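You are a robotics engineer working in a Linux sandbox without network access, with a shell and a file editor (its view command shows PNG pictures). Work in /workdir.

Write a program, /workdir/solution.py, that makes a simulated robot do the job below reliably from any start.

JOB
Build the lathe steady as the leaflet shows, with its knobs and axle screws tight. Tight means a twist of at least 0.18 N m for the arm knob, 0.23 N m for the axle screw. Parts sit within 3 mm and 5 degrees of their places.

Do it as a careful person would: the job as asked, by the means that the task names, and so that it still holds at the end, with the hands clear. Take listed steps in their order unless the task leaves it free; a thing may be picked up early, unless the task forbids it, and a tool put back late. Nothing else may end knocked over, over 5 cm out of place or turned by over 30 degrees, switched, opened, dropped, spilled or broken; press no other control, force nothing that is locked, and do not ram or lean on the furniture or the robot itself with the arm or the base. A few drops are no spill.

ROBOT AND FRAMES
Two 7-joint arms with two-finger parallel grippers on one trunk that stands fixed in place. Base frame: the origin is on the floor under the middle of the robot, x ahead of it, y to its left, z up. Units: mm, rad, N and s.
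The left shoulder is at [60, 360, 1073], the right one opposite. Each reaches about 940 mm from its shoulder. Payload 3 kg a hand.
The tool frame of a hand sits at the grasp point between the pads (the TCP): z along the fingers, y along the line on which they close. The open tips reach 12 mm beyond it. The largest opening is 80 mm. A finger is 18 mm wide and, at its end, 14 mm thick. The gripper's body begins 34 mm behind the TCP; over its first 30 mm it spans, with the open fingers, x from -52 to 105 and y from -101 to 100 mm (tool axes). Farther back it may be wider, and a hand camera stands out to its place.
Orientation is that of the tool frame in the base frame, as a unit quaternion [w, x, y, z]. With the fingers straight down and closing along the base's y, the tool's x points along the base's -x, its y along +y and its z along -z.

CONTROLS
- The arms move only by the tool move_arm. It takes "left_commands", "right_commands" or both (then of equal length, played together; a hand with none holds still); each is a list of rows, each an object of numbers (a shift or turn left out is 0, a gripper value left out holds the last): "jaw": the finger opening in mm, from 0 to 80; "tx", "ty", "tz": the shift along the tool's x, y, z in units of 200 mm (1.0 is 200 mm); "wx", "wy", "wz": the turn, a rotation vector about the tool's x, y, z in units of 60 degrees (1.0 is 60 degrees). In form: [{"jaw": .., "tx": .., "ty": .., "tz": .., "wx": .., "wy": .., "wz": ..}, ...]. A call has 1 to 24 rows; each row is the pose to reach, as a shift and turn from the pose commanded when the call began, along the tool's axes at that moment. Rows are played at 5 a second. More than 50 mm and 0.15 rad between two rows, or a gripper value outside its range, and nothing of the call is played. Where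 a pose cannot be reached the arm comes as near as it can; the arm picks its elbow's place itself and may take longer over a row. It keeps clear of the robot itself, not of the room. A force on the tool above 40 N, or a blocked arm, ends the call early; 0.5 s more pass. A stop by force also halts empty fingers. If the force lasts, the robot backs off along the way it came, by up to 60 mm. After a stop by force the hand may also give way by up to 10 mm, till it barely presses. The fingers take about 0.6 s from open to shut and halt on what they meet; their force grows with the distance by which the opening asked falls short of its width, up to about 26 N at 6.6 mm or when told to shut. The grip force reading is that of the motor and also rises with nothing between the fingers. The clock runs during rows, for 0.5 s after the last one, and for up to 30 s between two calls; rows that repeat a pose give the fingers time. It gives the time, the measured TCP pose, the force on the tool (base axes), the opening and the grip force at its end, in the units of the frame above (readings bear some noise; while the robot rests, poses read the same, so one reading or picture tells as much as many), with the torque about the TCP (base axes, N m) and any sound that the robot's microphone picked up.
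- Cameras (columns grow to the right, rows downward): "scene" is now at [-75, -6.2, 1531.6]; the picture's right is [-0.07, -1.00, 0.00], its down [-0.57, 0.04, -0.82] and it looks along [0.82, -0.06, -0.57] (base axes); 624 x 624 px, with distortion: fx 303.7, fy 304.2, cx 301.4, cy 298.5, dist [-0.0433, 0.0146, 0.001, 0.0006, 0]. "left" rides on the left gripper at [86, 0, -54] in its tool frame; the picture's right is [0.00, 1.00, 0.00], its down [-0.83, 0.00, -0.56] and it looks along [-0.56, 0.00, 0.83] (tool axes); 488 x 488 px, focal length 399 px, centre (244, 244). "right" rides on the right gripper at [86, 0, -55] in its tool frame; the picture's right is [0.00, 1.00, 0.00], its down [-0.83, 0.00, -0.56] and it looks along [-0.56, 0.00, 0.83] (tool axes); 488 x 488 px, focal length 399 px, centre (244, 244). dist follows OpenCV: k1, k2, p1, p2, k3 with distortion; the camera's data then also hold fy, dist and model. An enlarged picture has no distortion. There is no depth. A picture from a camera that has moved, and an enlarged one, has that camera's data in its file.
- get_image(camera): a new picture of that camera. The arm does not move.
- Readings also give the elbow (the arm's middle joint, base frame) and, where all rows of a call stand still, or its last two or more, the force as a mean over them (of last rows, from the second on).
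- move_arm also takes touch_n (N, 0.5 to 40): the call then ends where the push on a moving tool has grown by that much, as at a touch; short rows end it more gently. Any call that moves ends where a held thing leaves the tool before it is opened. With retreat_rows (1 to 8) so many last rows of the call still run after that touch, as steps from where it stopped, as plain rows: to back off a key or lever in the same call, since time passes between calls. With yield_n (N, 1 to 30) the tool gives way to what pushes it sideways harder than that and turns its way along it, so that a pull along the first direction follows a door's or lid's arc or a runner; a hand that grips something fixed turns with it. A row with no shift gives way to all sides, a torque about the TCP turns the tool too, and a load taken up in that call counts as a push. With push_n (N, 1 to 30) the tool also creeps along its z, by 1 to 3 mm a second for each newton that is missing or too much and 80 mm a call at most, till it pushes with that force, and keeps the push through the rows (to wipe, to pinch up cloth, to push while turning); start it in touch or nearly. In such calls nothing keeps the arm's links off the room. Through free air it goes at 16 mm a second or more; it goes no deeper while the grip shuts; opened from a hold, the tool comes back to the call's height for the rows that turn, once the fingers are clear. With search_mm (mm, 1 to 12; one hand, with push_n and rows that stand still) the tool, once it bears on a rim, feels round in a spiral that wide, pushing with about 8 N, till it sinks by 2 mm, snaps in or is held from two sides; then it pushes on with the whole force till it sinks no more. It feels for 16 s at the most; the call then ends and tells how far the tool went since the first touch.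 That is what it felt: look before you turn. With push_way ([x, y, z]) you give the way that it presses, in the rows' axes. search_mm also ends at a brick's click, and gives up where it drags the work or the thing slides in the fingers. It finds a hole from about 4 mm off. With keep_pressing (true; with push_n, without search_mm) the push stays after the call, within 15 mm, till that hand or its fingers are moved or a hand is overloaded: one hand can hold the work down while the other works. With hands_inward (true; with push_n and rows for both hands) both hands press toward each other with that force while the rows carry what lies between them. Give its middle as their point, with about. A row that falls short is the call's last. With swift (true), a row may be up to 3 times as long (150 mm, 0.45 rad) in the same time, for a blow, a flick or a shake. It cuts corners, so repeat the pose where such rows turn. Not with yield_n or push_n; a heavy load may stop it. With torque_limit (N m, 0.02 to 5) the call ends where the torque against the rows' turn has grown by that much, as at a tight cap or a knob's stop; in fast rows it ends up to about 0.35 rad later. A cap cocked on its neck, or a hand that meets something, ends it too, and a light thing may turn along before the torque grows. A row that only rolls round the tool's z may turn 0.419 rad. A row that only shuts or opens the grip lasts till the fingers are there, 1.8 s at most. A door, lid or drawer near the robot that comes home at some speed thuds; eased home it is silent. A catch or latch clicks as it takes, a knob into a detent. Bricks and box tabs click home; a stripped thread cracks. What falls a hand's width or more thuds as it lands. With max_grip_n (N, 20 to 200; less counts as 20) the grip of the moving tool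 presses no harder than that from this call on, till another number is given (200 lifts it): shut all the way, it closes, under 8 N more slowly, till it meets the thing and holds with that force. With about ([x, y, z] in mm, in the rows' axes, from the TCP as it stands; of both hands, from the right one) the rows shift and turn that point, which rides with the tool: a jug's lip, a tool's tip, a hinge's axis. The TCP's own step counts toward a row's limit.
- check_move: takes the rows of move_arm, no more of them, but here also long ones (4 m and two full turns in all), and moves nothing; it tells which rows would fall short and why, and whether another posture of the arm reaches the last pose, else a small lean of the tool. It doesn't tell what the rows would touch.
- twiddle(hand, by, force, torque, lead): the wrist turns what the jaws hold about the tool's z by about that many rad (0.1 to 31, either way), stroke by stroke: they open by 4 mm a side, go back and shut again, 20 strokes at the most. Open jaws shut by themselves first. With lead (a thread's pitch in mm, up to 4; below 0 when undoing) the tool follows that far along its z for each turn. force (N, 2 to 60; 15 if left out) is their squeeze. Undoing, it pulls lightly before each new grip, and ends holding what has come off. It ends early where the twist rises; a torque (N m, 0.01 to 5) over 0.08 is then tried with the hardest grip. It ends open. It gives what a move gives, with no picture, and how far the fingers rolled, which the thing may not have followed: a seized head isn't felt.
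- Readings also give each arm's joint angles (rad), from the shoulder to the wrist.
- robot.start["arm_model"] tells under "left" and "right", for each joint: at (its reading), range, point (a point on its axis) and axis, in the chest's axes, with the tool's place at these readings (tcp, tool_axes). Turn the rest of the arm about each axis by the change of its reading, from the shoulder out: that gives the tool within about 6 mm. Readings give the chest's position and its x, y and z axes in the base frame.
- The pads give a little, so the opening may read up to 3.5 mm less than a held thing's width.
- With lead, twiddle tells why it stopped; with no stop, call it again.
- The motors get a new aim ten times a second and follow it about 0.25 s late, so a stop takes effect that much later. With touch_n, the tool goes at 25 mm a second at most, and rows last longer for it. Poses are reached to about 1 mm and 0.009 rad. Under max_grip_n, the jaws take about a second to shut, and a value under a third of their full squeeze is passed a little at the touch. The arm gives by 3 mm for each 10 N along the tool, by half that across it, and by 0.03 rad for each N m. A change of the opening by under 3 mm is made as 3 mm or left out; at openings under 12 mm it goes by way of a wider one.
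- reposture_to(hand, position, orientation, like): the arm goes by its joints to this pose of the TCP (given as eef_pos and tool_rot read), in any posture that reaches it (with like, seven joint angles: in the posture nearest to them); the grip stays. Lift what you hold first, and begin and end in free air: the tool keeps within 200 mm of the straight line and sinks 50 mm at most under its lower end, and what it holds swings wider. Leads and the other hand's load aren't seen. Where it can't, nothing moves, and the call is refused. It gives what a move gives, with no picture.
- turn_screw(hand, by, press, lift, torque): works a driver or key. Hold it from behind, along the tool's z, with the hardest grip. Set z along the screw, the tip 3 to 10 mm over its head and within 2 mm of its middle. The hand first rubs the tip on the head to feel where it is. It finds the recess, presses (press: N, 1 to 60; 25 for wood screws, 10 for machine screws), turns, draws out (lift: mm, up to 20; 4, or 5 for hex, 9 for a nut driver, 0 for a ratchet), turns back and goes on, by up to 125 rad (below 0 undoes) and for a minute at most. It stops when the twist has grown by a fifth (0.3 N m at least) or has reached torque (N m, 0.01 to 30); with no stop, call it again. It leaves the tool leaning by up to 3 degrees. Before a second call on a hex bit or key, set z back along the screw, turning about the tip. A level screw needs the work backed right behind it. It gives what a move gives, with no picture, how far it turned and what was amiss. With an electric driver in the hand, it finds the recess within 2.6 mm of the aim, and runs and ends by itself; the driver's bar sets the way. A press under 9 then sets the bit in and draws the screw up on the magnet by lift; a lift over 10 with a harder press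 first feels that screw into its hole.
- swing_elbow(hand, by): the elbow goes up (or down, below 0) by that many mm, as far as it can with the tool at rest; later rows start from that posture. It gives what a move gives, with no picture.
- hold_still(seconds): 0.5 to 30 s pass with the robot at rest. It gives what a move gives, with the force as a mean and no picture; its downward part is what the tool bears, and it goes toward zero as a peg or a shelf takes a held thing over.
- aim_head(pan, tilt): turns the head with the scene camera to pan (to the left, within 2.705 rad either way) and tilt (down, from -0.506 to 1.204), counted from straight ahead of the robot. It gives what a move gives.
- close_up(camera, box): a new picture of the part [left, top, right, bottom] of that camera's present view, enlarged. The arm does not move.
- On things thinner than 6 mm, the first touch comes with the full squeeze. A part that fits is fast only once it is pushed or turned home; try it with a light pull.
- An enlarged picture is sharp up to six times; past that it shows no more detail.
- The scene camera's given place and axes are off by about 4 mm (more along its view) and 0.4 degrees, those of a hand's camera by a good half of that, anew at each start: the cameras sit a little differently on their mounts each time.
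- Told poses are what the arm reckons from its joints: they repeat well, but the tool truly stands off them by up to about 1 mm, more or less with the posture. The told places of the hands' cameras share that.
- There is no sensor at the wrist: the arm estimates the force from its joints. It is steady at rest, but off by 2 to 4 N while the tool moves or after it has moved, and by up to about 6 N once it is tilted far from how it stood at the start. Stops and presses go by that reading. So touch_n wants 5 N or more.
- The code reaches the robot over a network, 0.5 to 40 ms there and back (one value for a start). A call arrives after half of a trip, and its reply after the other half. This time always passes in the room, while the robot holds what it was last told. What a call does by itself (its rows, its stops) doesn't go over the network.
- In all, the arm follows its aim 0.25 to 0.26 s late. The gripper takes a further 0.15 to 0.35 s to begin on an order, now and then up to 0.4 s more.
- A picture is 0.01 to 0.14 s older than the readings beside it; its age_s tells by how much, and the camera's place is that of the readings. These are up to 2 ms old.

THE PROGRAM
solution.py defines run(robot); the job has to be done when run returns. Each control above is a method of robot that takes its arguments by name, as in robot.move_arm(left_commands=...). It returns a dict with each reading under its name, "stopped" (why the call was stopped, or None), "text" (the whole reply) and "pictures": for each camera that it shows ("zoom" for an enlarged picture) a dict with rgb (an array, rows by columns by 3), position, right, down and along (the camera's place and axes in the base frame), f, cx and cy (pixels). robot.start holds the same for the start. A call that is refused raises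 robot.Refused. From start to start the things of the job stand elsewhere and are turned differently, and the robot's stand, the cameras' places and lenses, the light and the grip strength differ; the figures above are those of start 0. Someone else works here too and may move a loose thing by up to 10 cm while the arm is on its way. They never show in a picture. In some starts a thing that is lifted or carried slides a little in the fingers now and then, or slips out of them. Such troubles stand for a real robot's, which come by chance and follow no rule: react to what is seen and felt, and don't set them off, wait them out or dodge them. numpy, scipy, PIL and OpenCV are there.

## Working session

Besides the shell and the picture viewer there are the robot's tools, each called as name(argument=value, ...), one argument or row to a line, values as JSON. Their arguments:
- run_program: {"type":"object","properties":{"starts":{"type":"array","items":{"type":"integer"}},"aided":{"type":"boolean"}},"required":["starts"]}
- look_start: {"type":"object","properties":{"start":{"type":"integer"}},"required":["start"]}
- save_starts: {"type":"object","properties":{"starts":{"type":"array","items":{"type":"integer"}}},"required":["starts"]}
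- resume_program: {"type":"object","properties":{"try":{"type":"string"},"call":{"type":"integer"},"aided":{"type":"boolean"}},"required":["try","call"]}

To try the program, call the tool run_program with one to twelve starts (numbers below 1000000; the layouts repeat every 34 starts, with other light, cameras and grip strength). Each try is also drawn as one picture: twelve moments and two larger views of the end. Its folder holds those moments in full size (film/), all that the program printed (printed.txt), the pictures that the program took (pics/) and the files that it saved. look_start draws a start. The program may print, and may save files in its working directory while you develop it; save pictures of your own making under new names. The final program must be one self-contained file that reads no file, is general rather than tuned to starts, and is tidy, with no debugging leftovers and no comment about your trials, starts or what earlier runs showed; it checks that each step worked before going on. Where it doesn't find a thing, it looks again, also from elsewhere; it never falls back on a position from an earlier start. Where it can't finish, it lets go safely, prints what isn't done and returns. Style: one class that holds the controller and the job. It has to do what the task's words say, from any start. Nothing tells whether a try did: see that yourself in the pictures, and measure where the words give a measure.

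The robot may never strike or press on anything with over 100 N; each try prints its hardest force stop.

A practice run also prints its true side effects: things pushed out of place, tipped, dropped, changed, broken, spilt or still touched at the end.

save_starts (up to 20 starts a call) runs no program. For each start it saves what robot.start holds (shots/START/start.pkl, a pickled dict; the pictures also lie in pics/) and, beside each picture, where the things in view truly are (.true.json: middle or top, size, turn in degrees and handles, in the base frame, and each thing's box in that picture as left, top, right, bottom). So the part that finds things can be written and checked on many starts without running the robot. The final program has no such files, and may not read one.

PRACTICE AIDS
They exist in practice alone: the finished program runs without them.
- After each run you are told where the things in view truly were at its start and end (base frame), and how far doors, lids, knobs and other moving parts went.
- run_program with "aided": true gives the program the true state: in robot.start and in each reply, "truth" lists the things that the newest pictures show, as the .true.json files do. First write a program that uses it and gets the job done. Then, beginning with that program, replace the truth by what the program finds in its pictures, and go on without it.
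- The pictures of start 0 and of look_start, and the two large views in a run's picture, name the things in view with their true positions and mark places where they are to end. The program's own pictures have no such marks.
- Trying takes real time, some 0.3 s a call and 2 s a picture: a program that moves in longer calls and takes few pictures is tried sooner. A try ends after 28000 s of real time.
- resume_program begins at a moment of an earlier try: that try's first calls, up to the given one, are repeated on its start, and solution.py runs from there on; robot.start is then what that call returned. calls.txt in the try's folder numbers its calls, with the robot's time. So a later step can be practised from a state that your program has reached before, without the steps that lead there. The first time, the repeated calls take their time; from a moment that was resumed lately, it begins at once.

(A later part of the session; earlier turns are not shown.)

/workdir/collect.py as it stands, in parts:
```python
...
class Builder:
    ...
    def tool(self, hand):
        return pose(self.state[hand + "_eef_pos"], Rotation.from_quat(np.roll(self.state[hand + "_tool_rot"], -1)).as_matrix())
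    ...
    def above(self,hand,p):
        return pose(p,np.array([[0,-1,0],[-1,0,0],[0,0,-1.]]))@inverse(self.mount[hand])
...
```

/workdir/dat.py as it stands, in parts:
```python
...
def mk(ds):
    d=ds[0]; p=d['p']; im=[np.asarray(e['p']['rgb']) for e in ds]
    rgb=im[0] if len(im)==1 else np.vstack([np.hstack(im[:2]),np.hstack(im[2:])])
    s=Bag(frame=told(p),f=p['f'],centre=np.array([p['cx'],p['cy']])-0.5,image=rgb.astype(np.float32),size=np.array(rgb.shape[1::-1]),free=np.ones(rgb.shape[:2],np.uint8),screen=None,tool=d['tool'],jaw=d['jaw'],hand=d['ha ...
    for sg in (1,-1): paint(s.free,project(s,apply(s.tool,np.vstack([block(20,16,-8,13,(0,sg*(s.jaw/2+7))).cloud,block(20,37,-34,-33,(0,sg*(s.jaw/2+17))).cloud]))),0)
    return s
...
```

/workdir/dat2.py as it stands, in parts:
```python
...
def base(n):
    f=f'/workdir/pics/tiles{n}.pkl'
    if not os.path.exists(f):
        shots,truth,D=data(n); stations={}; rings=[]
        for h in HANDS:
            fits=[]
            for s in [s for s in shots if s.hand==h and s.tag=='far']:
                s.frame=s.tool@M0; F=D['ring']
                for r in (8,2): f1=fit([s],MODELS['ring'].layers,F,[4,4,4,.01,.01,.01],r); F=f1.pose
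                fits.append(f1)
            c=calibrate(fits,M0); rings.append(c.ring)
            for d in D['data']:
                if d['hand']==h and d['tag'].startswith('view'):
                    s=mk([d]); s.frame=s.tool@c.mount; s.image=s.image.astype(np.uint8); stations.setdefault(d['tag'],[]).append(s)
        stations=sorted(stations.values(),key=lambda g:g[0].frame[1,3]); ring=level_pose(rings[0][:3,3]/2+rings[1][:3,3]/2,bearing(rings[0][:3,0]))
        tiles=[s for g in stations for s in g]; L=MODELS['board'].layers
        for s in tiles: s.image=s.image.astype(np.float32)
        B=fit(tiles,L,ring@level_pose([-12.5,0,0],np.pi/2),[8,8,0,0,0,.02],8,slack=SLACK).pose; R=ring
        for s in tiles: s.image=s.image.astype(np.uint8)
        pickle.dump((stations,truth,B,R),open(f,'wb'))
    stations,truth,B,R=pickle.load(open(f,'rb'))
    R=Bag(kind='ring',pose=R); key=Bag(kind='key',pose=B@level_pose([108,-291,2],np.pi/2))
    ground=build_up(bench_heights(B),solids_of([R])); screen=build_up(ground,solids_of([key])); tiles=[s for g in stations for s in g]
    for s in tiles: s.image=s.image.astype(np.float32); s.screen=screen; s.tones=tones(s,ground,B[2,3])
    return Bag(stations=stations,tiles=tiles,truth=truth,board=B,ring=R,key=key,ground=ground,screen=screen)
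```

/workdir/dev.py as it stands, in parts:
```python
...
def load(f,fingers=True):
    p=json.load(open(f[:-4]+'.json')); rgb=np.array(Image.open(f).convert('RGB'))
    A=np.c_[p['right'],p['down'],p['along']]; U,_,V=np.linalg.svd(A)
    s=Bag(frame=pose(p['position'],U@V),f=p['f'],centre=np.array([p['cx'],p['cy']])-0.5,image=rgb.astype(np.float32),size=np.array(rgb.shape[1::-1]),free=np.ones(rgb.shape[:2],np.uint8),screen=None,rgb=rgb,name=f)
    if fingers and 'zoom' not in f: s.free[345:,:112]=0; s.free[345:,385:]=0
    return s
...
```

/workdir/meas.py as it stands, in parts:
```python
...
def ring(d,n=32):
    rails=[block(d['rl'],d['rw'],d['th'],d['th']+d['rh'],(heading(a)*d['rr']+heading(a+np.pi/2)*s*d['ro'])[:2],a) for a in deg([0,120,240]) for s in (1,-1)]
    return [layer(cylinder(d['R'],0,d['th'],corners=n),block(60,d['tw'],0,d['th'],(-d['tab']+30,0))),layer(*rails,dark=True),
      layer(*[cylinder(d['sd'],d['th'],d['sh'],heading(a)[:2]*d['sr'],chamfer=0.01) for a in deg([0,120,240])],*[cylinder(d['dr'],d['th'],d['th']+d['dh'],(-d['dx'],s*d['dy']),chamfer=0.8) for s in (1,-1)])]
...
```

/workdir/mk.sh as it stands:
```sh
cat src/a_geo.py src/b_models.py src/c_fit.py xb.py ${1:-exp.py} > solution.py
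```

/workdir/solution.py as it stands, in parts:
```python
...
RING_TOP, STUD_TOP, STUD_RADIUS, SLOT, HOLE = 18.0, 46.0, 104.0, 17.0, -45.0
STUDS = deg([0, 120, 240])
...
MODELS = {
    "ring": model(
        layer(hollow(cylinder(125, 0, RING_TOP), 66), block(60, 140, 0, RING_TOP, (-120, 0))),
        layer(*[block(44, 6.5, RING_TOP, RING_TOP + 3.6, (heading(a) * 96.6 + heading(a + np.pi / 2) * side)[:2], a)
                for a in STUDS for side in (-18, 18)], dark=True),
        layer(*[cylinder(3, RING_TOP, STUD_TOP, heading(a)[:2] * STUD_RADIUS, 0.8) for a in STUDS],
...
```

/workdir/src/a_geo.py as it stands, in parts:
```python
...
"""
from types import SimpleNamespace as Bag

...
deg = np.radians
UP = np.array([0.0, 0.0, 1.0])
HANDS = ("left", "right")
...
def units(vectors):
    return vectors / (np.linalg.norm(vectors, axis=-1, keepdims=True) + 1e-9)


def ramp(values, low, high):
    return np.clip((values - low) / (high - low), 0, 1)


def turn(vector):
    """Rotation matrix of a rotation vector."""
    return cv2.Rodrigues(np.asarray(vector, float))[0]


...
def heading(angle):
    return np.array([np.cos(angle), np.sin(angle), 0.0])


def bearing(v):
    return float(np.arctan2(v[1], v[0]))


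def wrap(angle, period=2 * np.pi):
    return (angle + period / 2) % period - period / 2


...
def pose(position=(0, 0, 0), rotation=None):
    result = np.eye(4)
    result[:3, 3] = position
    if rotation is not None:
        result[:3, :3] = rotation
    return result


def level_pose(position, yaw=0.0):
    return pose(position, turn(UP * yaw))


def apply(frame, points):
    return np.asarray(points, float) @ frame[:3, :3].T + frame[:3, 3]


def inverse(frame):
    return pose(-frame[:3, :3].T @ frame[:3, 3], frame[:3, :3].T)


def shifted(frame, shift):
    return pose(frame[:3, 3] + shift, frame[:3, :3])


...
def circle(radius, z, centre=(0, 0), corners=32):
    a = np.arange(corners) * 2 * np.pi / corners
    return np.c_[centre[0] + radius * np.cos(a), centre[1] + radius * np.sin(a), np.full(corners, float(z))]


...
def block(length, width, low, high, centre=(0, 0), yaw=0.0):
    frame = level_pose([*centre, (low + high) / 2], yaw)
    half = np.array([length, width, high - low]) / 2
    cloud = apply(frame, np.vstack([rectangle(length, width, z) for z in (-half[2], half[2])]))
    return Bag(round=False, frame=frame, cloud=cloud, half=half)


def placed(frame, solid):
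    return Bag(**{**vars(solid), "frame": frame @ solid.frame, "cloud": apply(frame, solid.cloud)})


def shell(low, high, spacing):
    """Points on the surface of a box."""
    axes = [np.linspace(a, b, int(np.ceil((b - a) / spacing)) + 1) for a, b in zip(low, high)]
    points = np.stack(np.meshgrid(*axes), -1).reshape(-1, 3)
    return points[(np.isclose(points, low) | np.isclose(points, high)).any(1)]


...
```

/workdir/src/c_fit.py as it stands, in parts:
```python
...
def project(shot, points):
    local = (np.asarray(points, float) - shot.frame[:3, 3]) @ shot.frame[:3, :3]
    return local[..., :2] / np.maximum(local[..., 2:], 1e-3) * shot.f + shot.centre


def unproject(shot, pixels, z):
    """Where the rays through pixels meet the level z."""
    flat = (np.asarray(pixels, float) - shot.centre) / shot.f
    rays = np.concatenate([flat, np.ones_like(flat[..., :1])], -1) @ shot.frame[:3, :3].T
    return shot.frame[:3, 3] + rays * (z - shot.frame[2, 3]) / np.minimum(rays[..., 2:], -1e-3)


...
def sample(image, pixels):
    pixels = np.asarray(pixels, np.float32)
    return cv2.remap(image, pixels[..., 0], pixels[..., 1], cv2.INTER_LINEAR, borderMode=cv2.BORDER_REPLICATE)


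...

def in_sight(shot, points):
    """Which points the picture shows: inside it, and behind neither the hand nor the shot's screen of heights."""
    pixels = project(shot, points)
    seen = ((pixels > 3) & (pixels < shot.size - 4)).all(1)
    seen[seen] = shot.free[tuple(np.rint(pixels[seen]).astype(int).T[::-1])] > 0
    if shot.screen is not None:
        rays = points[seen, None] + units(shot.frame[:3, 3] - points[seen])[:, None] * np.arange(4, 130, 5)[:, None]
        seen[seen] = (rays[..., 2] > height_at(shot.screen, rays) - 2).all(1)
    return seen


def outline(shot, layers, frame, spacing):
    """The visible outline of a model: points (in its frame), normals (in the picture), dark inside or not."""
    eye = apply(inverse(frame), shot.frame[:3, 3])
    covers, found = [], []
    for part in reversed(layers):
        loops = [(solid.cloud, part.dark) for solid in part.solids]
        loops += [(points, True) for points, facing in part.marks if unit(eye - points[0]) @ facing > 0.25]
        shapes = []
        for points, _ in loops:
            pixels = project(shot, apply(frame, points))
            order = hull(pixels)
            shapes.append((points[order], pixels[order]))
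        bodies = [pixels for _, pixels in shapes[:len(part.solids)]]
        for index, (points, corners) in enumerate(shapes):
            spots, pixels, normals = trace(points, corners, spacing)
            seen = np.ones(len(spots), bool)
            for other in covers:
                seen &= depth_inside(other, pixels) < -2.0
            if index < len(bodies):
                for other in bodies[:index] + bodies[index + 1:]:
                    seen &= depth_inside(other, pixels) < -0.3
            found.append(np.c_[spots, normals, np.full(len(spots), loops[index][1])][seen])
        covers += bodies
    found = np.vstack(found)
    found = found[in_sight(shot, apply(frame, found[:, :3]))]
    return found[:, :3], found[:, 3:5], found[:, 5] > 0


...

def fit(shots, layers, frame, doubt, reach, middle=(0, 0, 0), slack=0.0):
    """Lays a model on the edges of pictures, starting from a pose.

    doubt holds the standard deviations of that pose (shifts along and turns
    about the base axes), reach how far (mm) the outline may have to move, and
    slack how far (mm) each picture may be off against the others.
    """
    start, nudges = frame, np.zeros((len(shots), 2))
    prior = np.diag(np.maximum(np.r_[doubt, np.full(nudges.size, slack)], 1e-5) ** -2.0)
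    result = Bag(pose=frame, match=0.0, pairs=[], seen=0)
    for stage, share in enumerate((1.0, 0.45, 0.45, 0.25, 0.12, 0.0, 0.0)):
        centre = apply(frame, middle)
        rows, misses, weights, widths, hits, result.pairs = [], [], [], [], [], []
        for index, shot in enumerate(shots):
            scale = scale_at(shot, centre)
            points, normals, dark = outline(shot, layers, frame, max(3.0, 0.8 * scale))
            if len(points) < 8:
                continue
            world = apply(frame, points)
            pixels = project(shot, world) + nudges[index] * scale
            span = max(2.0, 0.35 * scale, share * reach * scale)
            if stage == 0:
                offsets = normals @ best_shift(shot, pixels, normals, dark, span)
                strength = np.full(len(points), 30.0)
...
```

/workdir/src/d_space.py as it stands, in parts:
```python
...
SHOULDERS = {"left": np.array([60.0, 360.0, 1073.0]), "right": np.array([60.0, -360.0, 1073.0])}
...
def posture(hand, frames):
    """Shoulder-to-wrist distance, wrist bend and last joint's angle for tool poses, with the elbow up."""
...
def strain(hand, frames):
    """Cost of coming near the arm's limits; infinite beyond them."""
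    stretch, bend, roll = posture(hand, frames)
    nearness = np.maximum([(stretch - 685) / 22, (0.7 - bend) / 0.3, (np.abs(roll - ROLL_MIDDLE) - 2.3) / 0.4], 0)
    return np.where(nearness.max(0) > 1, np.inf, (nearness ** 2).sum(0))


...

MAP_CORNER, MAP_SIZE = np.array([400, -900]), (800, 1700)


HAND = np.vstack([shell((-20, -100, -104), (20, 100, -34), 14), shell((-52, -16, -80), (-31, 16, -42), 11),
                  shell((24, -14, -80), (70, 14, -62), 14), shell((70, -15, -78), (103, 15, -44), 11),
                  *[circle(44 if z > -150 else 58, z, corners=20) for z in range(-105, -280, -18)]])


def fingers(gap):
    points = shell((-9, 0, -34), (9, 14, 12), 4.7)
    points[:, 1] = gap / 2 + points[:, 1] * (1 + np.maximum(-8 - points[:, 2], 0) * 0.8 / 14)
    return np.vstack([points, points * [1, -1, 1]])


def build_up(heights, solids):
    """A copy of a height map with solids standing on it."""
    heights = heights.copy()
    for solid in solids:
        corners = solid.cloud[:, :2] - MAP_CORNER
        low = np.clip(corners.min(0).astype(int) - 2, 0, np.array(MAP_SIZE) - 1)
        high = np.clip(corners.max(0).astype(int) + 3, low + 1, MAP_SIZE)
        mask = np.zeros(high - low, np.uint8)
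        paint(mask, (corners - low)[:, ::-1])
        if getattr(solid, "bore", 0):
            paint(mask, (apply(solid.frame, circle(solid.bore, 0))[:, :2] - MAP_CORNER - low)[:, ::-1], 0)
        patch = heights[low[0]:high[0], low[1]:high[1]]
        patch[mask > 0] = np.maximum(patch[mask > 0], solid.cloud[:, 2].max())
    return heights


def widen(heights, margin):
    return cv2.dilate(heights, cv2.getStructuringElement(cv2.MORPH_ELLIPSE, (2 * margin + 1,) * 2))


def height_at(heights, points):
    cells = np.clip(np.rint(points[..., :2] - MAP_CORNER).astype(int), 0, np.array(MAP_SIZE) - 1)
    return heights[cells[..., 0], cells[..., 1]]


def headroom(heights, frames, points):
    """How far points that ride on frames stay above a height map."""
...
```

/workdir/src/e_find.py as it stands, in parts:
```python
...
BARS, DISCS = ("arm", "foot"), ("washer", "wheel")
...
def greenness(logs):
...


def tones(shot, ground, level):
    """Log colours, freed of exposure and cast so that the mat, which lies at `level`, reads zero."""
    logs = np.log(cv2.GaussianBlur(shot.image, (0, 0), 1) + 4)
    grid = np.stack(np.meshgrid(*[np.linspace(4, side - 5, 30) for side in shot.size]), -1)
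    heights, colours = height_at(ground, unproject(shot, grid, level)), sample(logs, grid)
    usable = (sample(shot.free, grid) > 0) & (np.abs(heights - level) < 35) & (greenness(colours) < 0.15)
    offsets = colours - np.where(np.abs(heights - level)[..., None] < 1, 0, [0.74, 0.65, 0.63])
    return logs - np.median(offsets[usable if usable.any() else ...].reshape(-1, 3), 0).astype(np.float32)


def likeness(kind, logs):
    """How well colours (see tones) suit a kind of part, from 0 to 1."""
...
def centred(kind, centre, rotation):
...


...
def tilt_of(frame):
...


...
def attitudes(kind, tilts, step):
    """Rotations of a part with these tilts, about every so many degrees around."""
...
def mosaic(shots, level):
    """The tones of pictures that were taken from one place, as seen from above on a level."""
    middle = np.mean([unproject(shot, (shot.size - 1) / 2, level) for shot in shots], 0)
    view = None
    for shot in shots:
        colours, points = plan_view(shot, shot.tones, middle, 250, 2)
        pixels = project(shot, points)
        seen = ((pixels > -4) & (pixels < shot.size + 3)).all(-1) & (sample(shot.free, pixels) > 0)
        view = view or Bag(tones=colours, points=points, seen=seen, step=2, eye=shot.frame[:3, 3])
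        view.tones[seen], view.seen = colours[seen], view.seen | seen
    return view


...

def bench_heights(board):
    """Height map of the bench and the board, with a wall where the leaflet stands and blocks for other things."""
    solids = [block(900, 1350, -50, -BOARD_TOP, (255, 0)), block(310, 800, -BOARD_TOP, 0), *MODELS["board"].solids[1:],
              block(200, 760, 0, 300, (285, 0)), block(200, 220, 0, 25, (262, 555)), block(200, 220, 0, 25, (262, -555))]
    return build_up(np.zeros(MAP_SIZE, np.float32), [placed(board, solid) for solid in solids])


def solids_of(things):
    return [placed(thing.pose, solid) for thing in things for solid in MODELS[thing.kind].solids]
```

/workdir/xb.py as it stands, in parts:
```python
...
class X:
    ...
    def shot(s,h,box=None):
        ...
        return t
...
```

View /workdir/pics/m.png

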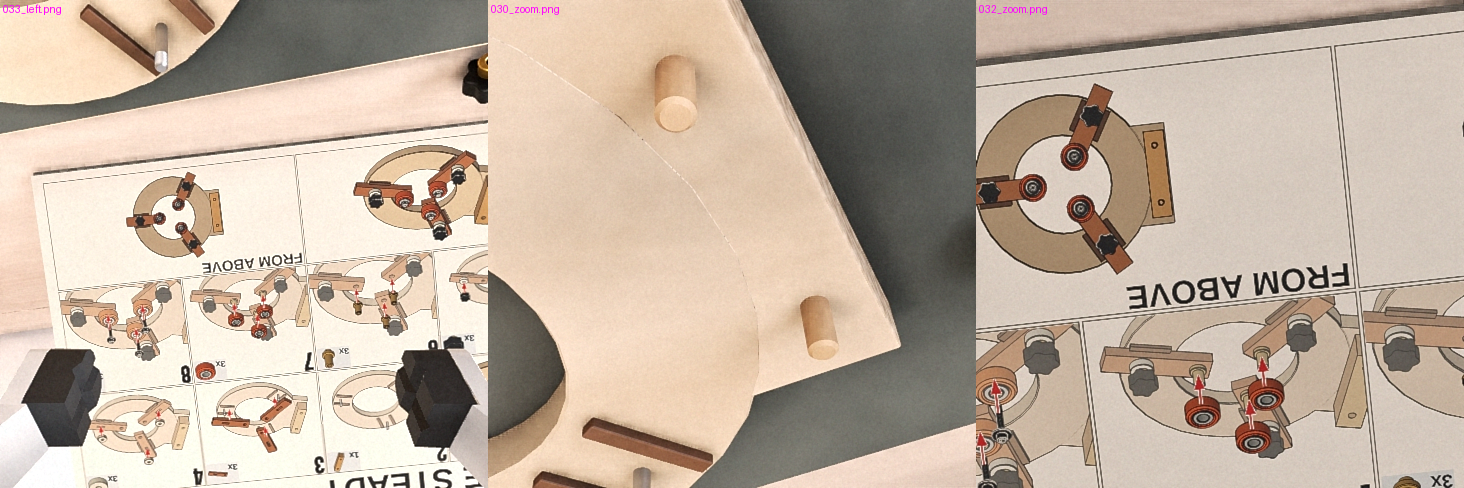

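```bash
cd /workdir && python3 - <<'EOF'
import re
s=open('src/c_fit.py').read()
a=s.index('def in_sight('); b=s.index('def outline(')
s=s[:a]+'''def in_view(shot, points, border=3):
    """Which points lie inside the picture and behind none of its blinds (the fingers and what they hold)."""
    pixels = project(shot, points)
    seen = ((pixels > border) & (pixels < shot.size - 1 - border)).all(-1)
    for solid in shot.blinds:
        back = inverse(solid.frame)
        eye = apply(back, shot.frame[:3, 3])
        rays = apply(back, points) - eye + 1e-9
        near, far = np.sort([(-solid.half - eye) / rays, (solid.half - eye) / rays], 0)
        seen &= near.max(-1) > np.minimum(far.min(-1), 0.995)
    return seen


def in_sight(shot, points):
    """Which points are in view and not behind the shot's screen of heights."""
    seen = in_view(shot, points)
    if shot.screen is not None:
        rays = points[seen, None] + units(shot.frame[:3, 3] - points[seen])[:, None] * np.arange(4, 130, 5)[:, None]
        seen[seen] = (rays[..., 2] > height_at(shot.screen, rays) - 2).all(1)
    return seen


'''+s[b:]
s=s.replace('''    found = found[in_sight(shot, apply(frame, found[:, :3]))]
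''','''    if focus is not None:
        found = found[np.hypot(*(found[:, :2] - focus[:2]).T) < focus[2]]
    found = found[in_sight(shot, apply(frame, found[:, :3]))]
''').replace('def outline(shot, layers, frame, spacing):','def outline(shot, layers, frame, spacing, focus=None):')
s=s.replace('middle=(0, 0, 0), slack=0.0):','middle=(0, 0, 0), slack=0.0, focus=None):').replace('max(3.0, 0.8 * scale))','max(3.0, 0.8 * scale), focus)')
s=s.replace('''    slack how far (mm) each picture may be off against the others.
''','''    slack how far (mm) each picture may be off against the others. With a focus
    (x, y, radius) only that much of the model counts.
''')
open('src/c_fit.py','w').write(s)

s=open('src/e_find.py').read()
s=s.replace('''    heights, colours = height_at(ground, unproject(shot, grid, level)), sample(logs, grid)
    usable = (sample(shot.free, grid) > 0) &''','''    points, colours = unproject(shot, grid, level), sample(logs, grid)
    heights = height_at(ground, points)
    usable = in_view(shot, points) &''')
s=s.replace('''        pixels = project(shot, points)
        seen = ((pixels > -4) & (pixels < shot.size + 3)).all(-1) & (sample(shot.free, pixels) > 0)
''','''        seen = in_view(shot, points, -4)
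''')
a=s.index('def bench_heights('); b=s.index('def solids_of(')
s=s[:a]+'''def cloth_solids(view):
    """Blocks that stand for a green cloth in a view from above."""
    green = cv2.erode((view.seen & (greenness(view.tones) > 0.2) & (likeness("axle", view.tones) < 0.1)).astype(np.uint8),
                      np.ones((5, 5), np.uint8))
    return [block(14, 14, 0, point[2] + 15, point[:2]) for point in view.points[::4, ::4][green[::4, ::4] > 0]]


def bench_heights(board):
    """Height map of the bench with the board, the leaflet that leans behind it and the planks beside that."""
    leaflet = [block(200, 760, 0, 50 + 1.7 * depth, (292 + depth, 0)) for depth in range(0, 160, 10)]
    planks = [block(200, 220, 0, 25, (262, y)) for y in (-555, 555)]
    solids = [block(900, 1350, -50, -BOARD_TOP, (255, 0)), block(310, 800, -BOARD_TOP, 0), *MODELS["board"].solids[1:]]
    return build_up(np.zeros(MAP_SIZE, np.float32), [placed(board, solid) for solid in solids + leaflet + planks])


'''+s[b:]
open('src/e_find.py','w').write(s)

s=open('src/d_space.py').read()
a=s.index('MAP_CORNER, MAP_SIZE'); b=s.index('def build_up(')
s=s[:a]+'''MAP_CORNER, MAP_SIZE = np.array([400, -900]), (800, 1700)
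HAND_BOXES = (((-20, -100, -104), (20, 100, -34)), ((-52, -16, -80), (-31, 16, -42)),
              ((24, -14, -80), (70, 14, -62)), ((70, -15, -78), (103, 15, -44)))
HAND = np.vstack([*[shell(low, high, 13) for low, high in HAND_BOXES],
                  *[circle(44 if z > -150 else 58, z, corners=20) for z in range(-105, -280, -22)]])
HAND_CORNERS = np.vstack([shell(low, high, 999) for low, high in HAND_BOXES])


@cache
def fingers(inner, opening, spacing=3.6):
    """Points around the room that the fingers pass while they close from an opening to an inner width."""
    points = shell((-9, 0, -33), (9, 14 + (opening - inner) / 2, 12), spacing)
    points = points[(points[:, 2] > 4) | (np.abs(points[:, 0]) > 8.9) & ((points[:, 1] == 0) | (points[:, 1] == points[:, 1].max()))]
    points[:, 1] += inner / 2 + (points[:, 1] > 0) * np.maximum(-8 - points[:, 2], 0) * 0.8
    return np.vstack([points, points * [1, -1, 1]])


def finger_blocks(opening):
    return [block(18.5, thick, low, high, (0, side * (opening + thick + 1) / 2))
            for side in (1, -1) for thick, low, high in ((14, -8, 12.5), (32, -34, -8))]


'''+s[b:]
open('src/d_space.py','w').write(s)
s=open('src/a_geo.py').read()
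s=s.replace('from types import','from functools import cache\nfrom types import')
open('src/a_geo.py','w').write(s)
s=open('dat2.py').read()
s=s.replace("s.screen=screen;","s.screen=screen; s.blinds=[];")
open('dat2.py','w').write(s)
s=open('dat.py').read()
s=s.replace("screen=None,tool","screen=None,blinds=[placed(d['tool'],b) for b in finger_blocks(d['jaw'])],tool")
open('dat.py','w').write(s)
EOF
cat > src/f_plan.py <<'EOF'
# ---------------------------------------------------------------- ways to hold a part

# width: between the pads; span: the stretch of the part's height that the pads may bear on, of which they need `least`;
# tcp: its height in a straight grip; twins: turns about z that leave the part alike; tilt: the most (degrees) between
# fingers and axis; entry: the height over its seat at which the part meets its peg or hole; drop: a fall that it takes.
HOLDS = {
    "foot": Bag(width=28.0, span=(5, 29), least=8, tcp=21.0, twins=2, tilt=36, entry=16.0, drop=2.0),
    "arm": Bag(width=28.0, span=(0.5, 11.5), least=3.5, tcp=16.7, twins=1, tilt=28, entry=28.0, drop=2.0),
    "washer": Bag(width=26.0, span=(0.5, 8.5), least=3.5, tcp=13.5, twins=24, tilt=55, entry=16.0, drop=3.0),
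    "knob": Bag(width=28.5, span=(10, 21), least=5, tcp=19.0, twins=6, tilt=136, entry=7.0, drop=0.8),
    "axle": Bag(width=12.0, span=(12, 29), least=7, tcp=27.0, twins=24, tilt=136, entry=6.0, drop=0.8),
    "wheel": Bag(width=38.0, span=(2.5, 15.5), least=5, tcp=17.0, twins=24, tilt=55, entry=19.0, drop=3.0),
    "screw": Bag(width=5.7, span=(7, 34), least=9, tcp=28.0, twins=24, tilt=118, entry=35.5, drop=3.0),
}
FINGERS_DOWN = np.diag([-1.0, 1.0, -1.0])
CLEARANCES = ((4, 16, 0.0), (2, 12, 0.7), (1, 8, 2.0), (0, 5, 5.0))  # free margin, extra opening, cost


def make_grip(rotation, anchor, spot, width, cost, family, direct=False, rise=0.0):
    """A grip: `part` is the part's pose in the tool frame, with its point `anchor` at a spot (x, z) of the pads.

    With a direct grip the part can be mounted, and is let go `rise` above its seat.
    """
    part = pose(np.array([spot[0], 0, spot[1]]) - rotation @ anchor, rotation)
    return Bag(part=part, tool=inverse(part), width=width, cost=cost, family=family, direct=direct, rise=rise)


def bearing_length(kind, grip, anchor, spin):
    """The length on which the pads bear on the part, or zero if a wider piece of it is in the hand's way."""
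    hold, points = HOLDS[kind], apply(grip.part, MODELS[kind].skin)
    beside = (np.abs(points[:, 1]) > grip.width / 2 + 0.6) & (np.abs(points[:, 0]) < 9.8) & (points[:, 2] < 12.8)
    if beside.any() or points[:, 2].min() < -31:
        return 0.0
    lengths = []
    for x in (-5.7, 5.7) if kind == "knob" and not spin else (anchor[0],):
        line = apply(grip.part, np.linspace([x, 0, hold.span[0]], [x, 0, hold.span[1]], 40))
        lengths.append(((np.abs(line[:, 0]) < 8.3) & (line[:, 2] > -4.5) & (line[:, 2] < 11)).mean() * np.ptp(hold.span))
    return min(lengths)


def grips_across(kind):
    """Grips that close across the part's axis."""
    hold, found = HOLDS[kind], []
    middle = np.mean(hold.span)
    anchors = {"arm": [(x, 0, middle) for x in (0, -16, 16)], "foot": [(x, 0, middle) for x in (0, -20, 20)],
               "screw": [(0, 0, middle + z) for z in (0, -2, 2)]}.get(kind, [(0, 0, middle)])
    for tilt, spin, anchor in product(range(-135, 136, 9), {"arm": (0, 180), "knob": (0, 30)}.get(kind, (0,)), anchors):
        if abs(tilt) > hold.tilt:
            continue
        rotation = turn([0, deg(tilt), 0]) @ FINGERS_DOWN @ turn(UP * deg(spin))
        depths = (3.5, 6, 7.8, 9.5, 11, 12.5) if tilt else hold.tcp - middle + np.array([0, 1.5, 3, 5, 8])
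        for spot in product((0,) if kind in BARS else (0, -3, 3, -6, 6), depths):
            grip = make_grip(rotation, anchor, spot, 31.6 if spin == 30 else hold.width, 0.0, (tilt, spin))
            length = bearing_length(kind, grip, anchor, spin)
            if length < hold.least:
                continue
            grip.cost = 4 * hold.least / length + 0.1 * abs(spot[0]) + 0.03 * abs(anchor[0]) + 0.5 * (spin == 30)
            if kind == "screw":
                depth = min(9.0, apply(grip.tool, fingers(0, 0, 99))[:, 2].min() - 1.3)
                grip.direct, grip.rise = depth > 5.5 and 25 < abs(tilt) < 65, hold.entry - depth
                grip.cost += (0.3 * (9 - depth) + 1.5 * (tilt < 0)) * grip.direct
            else:
                grip.direct = not tilt and not spot[0] and spin != 30
                grip.cost += 0.1 * spot[1] * grip.direct
            found.append(grip)
    return found


def grips_along(kind):
    """Grips that close on the two ends of a lying part."""
    shape = MODELS[kind]
    return [make_grip(turn([deg(skew), 0, 0]), shape.middle, spot, shape.height, 8 + 0.2 * abs(spot[0]) + 0.2 * spot[1], (skew, 1))
            for skew in (*range(70, 111, 10), *range(-110, -69, 10)) for spot in product((0, -4, 4), (5, 6.5, 8))]


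@cache
def grips(kind, direct=False):
    found = grips_across(kind) + (grips_along(kind) if kind in ("screw", "axle") else [])
    return [grip for grip in found if grip.direct or not direct]


def ring_grips():
    """Grips on the ring's band, with one finger in the bore."""
    return [make_grip(FINGERS_DOWN @ turn(UP * (side * np.pi / 2 - a)), heading(a) * 96, (0, 18), 58.0, 0.0, (a, side))
            for a in deg(np.arange(-135, 136, 15)) for side in (1, -1)]


def twins(kind, frame):
    """The poses in which a part looks as it does in this one. Round parts start with their y axis level."""
    count = HOLDS[kind].twins if kind in HOLDS else 1
    if count == 24 and tilt_of(frame) > 0.02:
        frame = pose(frame[:3, 3], turn(UP * bearing(frame[:3, 2])) @ turn([0, tilt_of(frame), 0]))
    return np.array([frame @ level_pose((0, 0, 0), 2 * np.pi * index / count) for index in range(count)])


def nearest_twin(kind, frame, like):
    """The twin of a part's pose that is turned least against another pose."""
    if kind in DISCS and frame[:3, 2] @ like[:3, 2] < 0:
        frame = frame @ pose(2 * MODELS[kind].middle, turn([np.pi, 0, 0]))
    count, own = HOLDS[kind].twins, frame[:3, :3].T @ like[:3, :3]
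    spin = np.arctan2(own[1, 0] - own[0, 1], own[0, 0] + own[1, 1])
    return frame @ level_pose((0, 0, 0), spin if count == 24 else spin - wrap(spin, 2 * np.pi / count))


# ---------------------------------------------------------------- planning

def margins(heights):
    """A height map widened by each margin that the planner asks about."""
    return {margin: widen(heights, margin) for margin in (0, 1, 2, 4, 7)}


def tightness(room, tools, width):
    """The cost of the lack of room around tool poses, and the opening that the fingers can have there."""
    cost, opening = np.full(len(tools), np.inf), np.zeros(len(tools))
    left = np.flatnonzero((headroom(room[0], tools, fingers(width, width + 5, 99)) > 0.7)
                          & (headroom(room[7], tools, HAND_CORNERS) > 3))
    for margin, extra, price in CLEARANCES:
        wide = min(80.0, width + extra)
        clear = headroom(room[margin], tools[left], fingers(width, wide)) > 0.7
        cost[left[clear]], opening[left[clear]], left = price, wide, left[~clear]
    clear = np.isfinite(cost)
    spare = headroom(room[7], tools[clear], HAND)
    cost[clear] += np.where(spare > 3, 1.5 * ramp(-spare, -12, -3), np.inf)
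    return cost, opening


def stances(hand, frames, choices, room, rise=None, bias=None):
    """For each grip that has room at one of a part's twin poses, the best way: cost, tool pose and opening.

    rise lifts the part (by default by the grip's own rise); bias adds a cost for tool poses.
    """
    if not choices:
        return {}
    tools = frames[None] @ np.array([grip.tool for grip in choices])[:, None]
    tools[..., 2, 3] += np.array([[grip.rise] for grip in choices]) if rise is None else rise
    which, _ = usable = np.nonzero((np.abs(tools[..., 2, 1]) < 0.36) & (tools[..., 2, 2] < -0.3))
    tools, widths = tools[usable], np.array([grip.width for grip in choices])[which]
    cost = (strain(hand, tools) * 3 + 0.2 * np.abs(posture(hand, tools)[2] + 0.4) + 8 * np.abs(tools[:, 2, 1])
            + 3 * (1 + tools[:, 2, 2]) + (bias(tools) if bias else 0))
    openings = np.zeros(len(tools))
    for width in np.unique(widths):
        group = np.isfinite(cost) & (widths == width)
        price, openings[group] = tightness(room, tools[group], float(width))
        cost[group] += price
    best = {}
    for index in np.argsort(cost)[:np.isfinite(cost).sum()]:
        grip = choices[which[index]]
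        best.setdefault(id(grip), Bag(hand=hand, grip=grip, tool=tools[index], opening=openings[index], cost=cost[index]))
    return best


def pairings(picks, puts):
    """Plans made of a pick and a put with the same grip."""
    return [Bag(pick=pick, put=puts[key], cost=pick.cost + pick.grip.cost + puts[key].cost)
            for key, pick in picks.items() if key in puts]


def cheapest(plans):
    return min(plans, key=lambda plan: plan.cost, default=None)


def varied(picks, each=4):
    """The best few picks of each family of grips."""
    families = {}
    for key, pick in sorted(picks.items(), key=lambda item: item[1].cost + item[1].grip.cost):
        families.setdefault(pick.grip.family, []).append((key, pick))
    return {key: pick for members in families.values() for key, pick in members[:each] + members[each::5]}


def resting_places(kind, tilt, board, heights, rank):
    """Poses in which a part can lie on level, free ground, in the order given by rank(middles)."""
    grid = [(x, y, 0) for x in (-178, -141, *range(-120, 101, 30)) for y in range(-480, 481, 25)]
    spots, wide, narrow, found = apply(board, grid), widen(heights, 7), -widen(-heights, 3), []
    for rotation in attitudes(kind, [tilt], 30):
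        points = (MODELS[kind].skin - MODELS[kind].middle) @ rotation.T
        tops = height_at(wide, spots[:, None] + points).max(1)
        floors = height_at(narrow, spots[:, None] + points[points[:, 2] < points[:, 2].min() + 3]).min(1)
        for spot, top in zip(spots[tops - floors < 1], tops[tops - floors < 1]):
            if abs(top - board[2, 3]) < BOARD_TOP + 1:
                found.append(centred(kind, np.r_[spot[:2], top - points[:, 2].min()], rotation))
    ranks = rank(np.array([apply(frame, MODELS[kind].middle) for frame in found]).reshape(-1, 3))
    return [found[index] for index in np.argsort(ranks)[:np.isfinite(ranks).sum()]]


def plan_setting_down(kind, picks, rests, room, sequel):
    """The best way to take a part to one of the rests. sequel(rest) is the cost of going on from there."""
    plans = []
    for rest in rests[:900]:
        frames = twins(kind, rest)
        plan = cheapest(plan for hand, own in picks.items() for plan in pairings(
            own, stances(hand, frames, [pick.grip for pick in own.values()], room, HOLDS[kind].drop)))
        if plan:
            plan.cost += sequel(rest)
            plans += [plan] if np.isfinite(plan.cost) else []
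        if len(plans) >= (16 if kind in ("screw", *BARS) else 8):
            break
    return cheapest(plans)


def seat_of(kind, index, fitted):
    """Where a part belongs, in the ring's frame. What sits on an arm's inner end follows that arm."""
    if kind == "foot":
        return level_pose([-134, 0, RING_TOP], np.pi / 2)
    stud = level_pose(heading(STUDS[index]) * STUD_RADIUS, STUDS[index])
    arm = stud @ pose([-SLOT, 0, RING_TOP])
    if kind in ("arm", "washer", "knob"):
        return {"arm": arm, "washer": shifted(stud, UP * 30), "knob": shifted(stud, UP * 39)}[kind]
    return fitted.get(("arm", index), arm) @ pose([HOLE, 0, {"axle": 6, "wheel": 17, "screw": 0.5}[kind]])


def ring_places(ring, home, board):
    """Poses close to the ring's first one in which every seat is within reach of a hand: (cost, pose), best first."""
    found = []
    for x, y, yaw in product(range(-45, 46, 5), range(-45, 46, 5), range(-27, 28, 3)):
        frame = level_pose(home[:3, 3] + [x, y, 0], bearing(home[:3, 0]) + deg(yaw))
        studs = apply(frame, [heading(a) * STUD_RADIUS for a in STUDS])
        moved = max(np.linalg.norm(apply(frame, point) - apply(home, point)) for point in ((0, 0, 0), (-12.5, 0, 0)))
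        if moved > 47.5 or apply(inverse(board), studs)[:, 0].min() < -148:
            continue
        left, right = (np.hypot(*(studs - SHOULDERS[hand])[:, :2].T) for hand in HANDS)
        inner = np.hypot(*(frame[:3, 3] - SHOULDERS["right"])[:2]) + STUD_RADIUS - SLOT + HOLE
        cost = np.minimum(ramp(left, 765, 800) ** 2 * 6 + 99 * (left > 792), 3 + ramp(right, 765, 800) ** 2 * 6 + 99 * (right > 792))
        away = np.linalg.norm(frame[:3, 3] - ring[:3, 3]) / 60 + abs(wrap(bearing(frame[:3, 0]) - bearing(ring[:3, 0])))
        found.append((cost.sum() + 6 * ramp(inner, 765, 800) ** 2 + away, frame))
    return sorted(found, key=lambda place: place[0])
EOF
sed -i 's/^from functools import cache/from functools import cache\nfrom itertools import product/' src/a_geo.py
sed -i "s/\[a-e\]_/[a-g]_/" dev.py
cat > t5.py <<'EOF'
exec(open('/workdir/dev.py').read())
import time,pickle
np.set_printoptions(precision=2,suppress=True,linewidth=200)
for k in HOLDS:
    t=time.time(); G=grips(k); D=grips(k,True); print(k,len(G),len(D),'%.1fs'%(time.time()-t),len(MODELS[k].skin))
    for g in sorted(D,key=lambda g:g.cost)[:14 if k=='screw' else 3]: print('    ',g.family,g.tool[:3,3],'cost %.2f rise %.1f'%(g.cost,g.rise))
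print(len(HAND),len(fingers(28,44)),len(fingers(28,33,99)))
for n in (12,11,4):
    S=pickle.load(open(f'/workdir/pics/scene{n}.pkl','rb')); t=time.time()
    P=ring_places(S.ring.pose,S.ring.pose,S.board); print(n,time.time()-t,len(P))
    for c,F in P[:3]:
        st=apply(F,[heading(a)*104 for a in STUDS]); print('  %.2f'%c,F[:3,3]-S.ring.pose[:3,3],np.degrees(bearing(F[:3,0])).round(),[np.hypot(*(st-SHOULDERS[h])[:,:2].T).round() for h in HANDS])
EOF
python3 t5.py
```

```text
foot 113 15 0.0s 650
     (0, 0) [ 0.  0. 21.] cost 2.53 rise 0.0
     (0, 0) [ 0.   0.  22.5] cost 2.68 rise 0.0
     (0, 0) [ 0.  0. 24.] cost 2.83 rise 0.0
arm 216 12 0.0s 470
     (0, 0) [ 0.   0.  16.7] cost 3.49 rise 0.0
     (0, 180) [ 0.   0.  16.7] cost 3.49 rise 0.0
     (0, 0) [-16.    0.   16.7] cost 3.97 rise 0.0
washer 306 2 0.0s 272
     (0, 0) [ 0.   0.  13.5] cost 3.23 rise 0.0
     (0, 0) [ 0.  0. 15.] cost 4.23 rise 0.0
knob 912 4 0.3s 936
     (0, 0) [ 0.  0. 19.] cost 2.17 rise 0.0
     (0, 0) [ 0.   0.  20.5] cost 2.32 rise 0.0
     (0, 0) [ 0.  0. 22.] cost 2.67 rise 0.0
axle 422 4 0.1s 334
     (0, 0) [ 0.  0. 27.] cost 2.85 rise 0.0
     (0, 0) [ 0.   0.  28.5] cost 3.24 rise 0.0
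     (0, 0) [ 0.  0. 30.] cost 3.81 rise 0.0
wheel 307 3 0.0s 652
     (0, 0) [ 0.  0. 17.] cost 2.92 rise 0.0
     (0, 0) [ 0.   0.  18.5] cost 3.51 rise 0.0
     (0, 0) [ 0.  0. 20.] cost 4.18 rise 0.0
screw 788 40 0.2s 270
     (63, 0) [-5.35  0.   23.22] cost 2.21 rise 27.0
     (63, 0) [-6.95  0.   24.04] cost 2.32 rise 26.5
     (63, 0) [-3.12  0.   22.09] cost 2.55 rise 28.2
     (63, 0) [-5.35  0.   21.22] cost 2.74 rise 29.0
     (63, 0) [-6.95  0.   22.04] cost 2.74 rise 28.2
     (63, 0) [-6.71  0.   22.55] cost 2.89 rise 27.7
     (63, 0) [-8.46  0.   24.81] cost 2.96 rise 26.5
     (63, 0) [-4.48  0.   21.42] cost 3.06 rise 28.9
     (63, 0) [-8.46  0.   22.81] cost 3.09 rise 27.5
     (63, 0) [-8.31  0.   23.37] cost 3.38 rise 26.9
     (63, 0) [-6.71  0.   20.55] cost 3.40 rise 29.7
     (-63, 0) [ 5.35  0.   23.22] cost 3.71 rise 27.0
     (54, 0) [-6.62  0.   21.6 ] cost 3.75 rise 29.5
     (-63, 0) [ 6.95  0.   24.04] cost 3.82 rise 26.5
684 280 16
12 0.5963411331176758 5260
  5.80 [-40.  10.   0.] -63.0 [array([865., 783., 685.]), array([733., 813., 634.])]
  6.16 [-35.  25.   0.] -63.0 [array([861., 782., 681.]), array([743., 825., 645.])]
  6.18 [-40.   5.   0.] -63.0 [array([868., 785., 688.]), array([732., 811., 631.])]
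11 0.6505763530731201 5259
  8.62 [-40. -10.   0.] -63.0 [array([908., 815., 729.]), array([717., 782., 602.])]
  8.68 [-35. -20.   0.] -63.0 [array([918., 824., 739.]), array([720., 783., 603.])]
  8.83 [-30. -30.   0.] -63.0 [array([928., 833., 750.]), array([723., 783., 604.])]
4 0.7063674926757812 5258
  7.09 [-40. -15.   0.] -69.0 [array([940., 853., 760.]), array([697., 766., 586.])]
  7.10 [-40. -10.   0.] -69.0 [array([936., 851., 756.]), array([698., 768., 588.])]
  7.11 [-40. -10.   0.] -66.0 [array([939., 845., 760.]), array([703., 765., 586.])]
```

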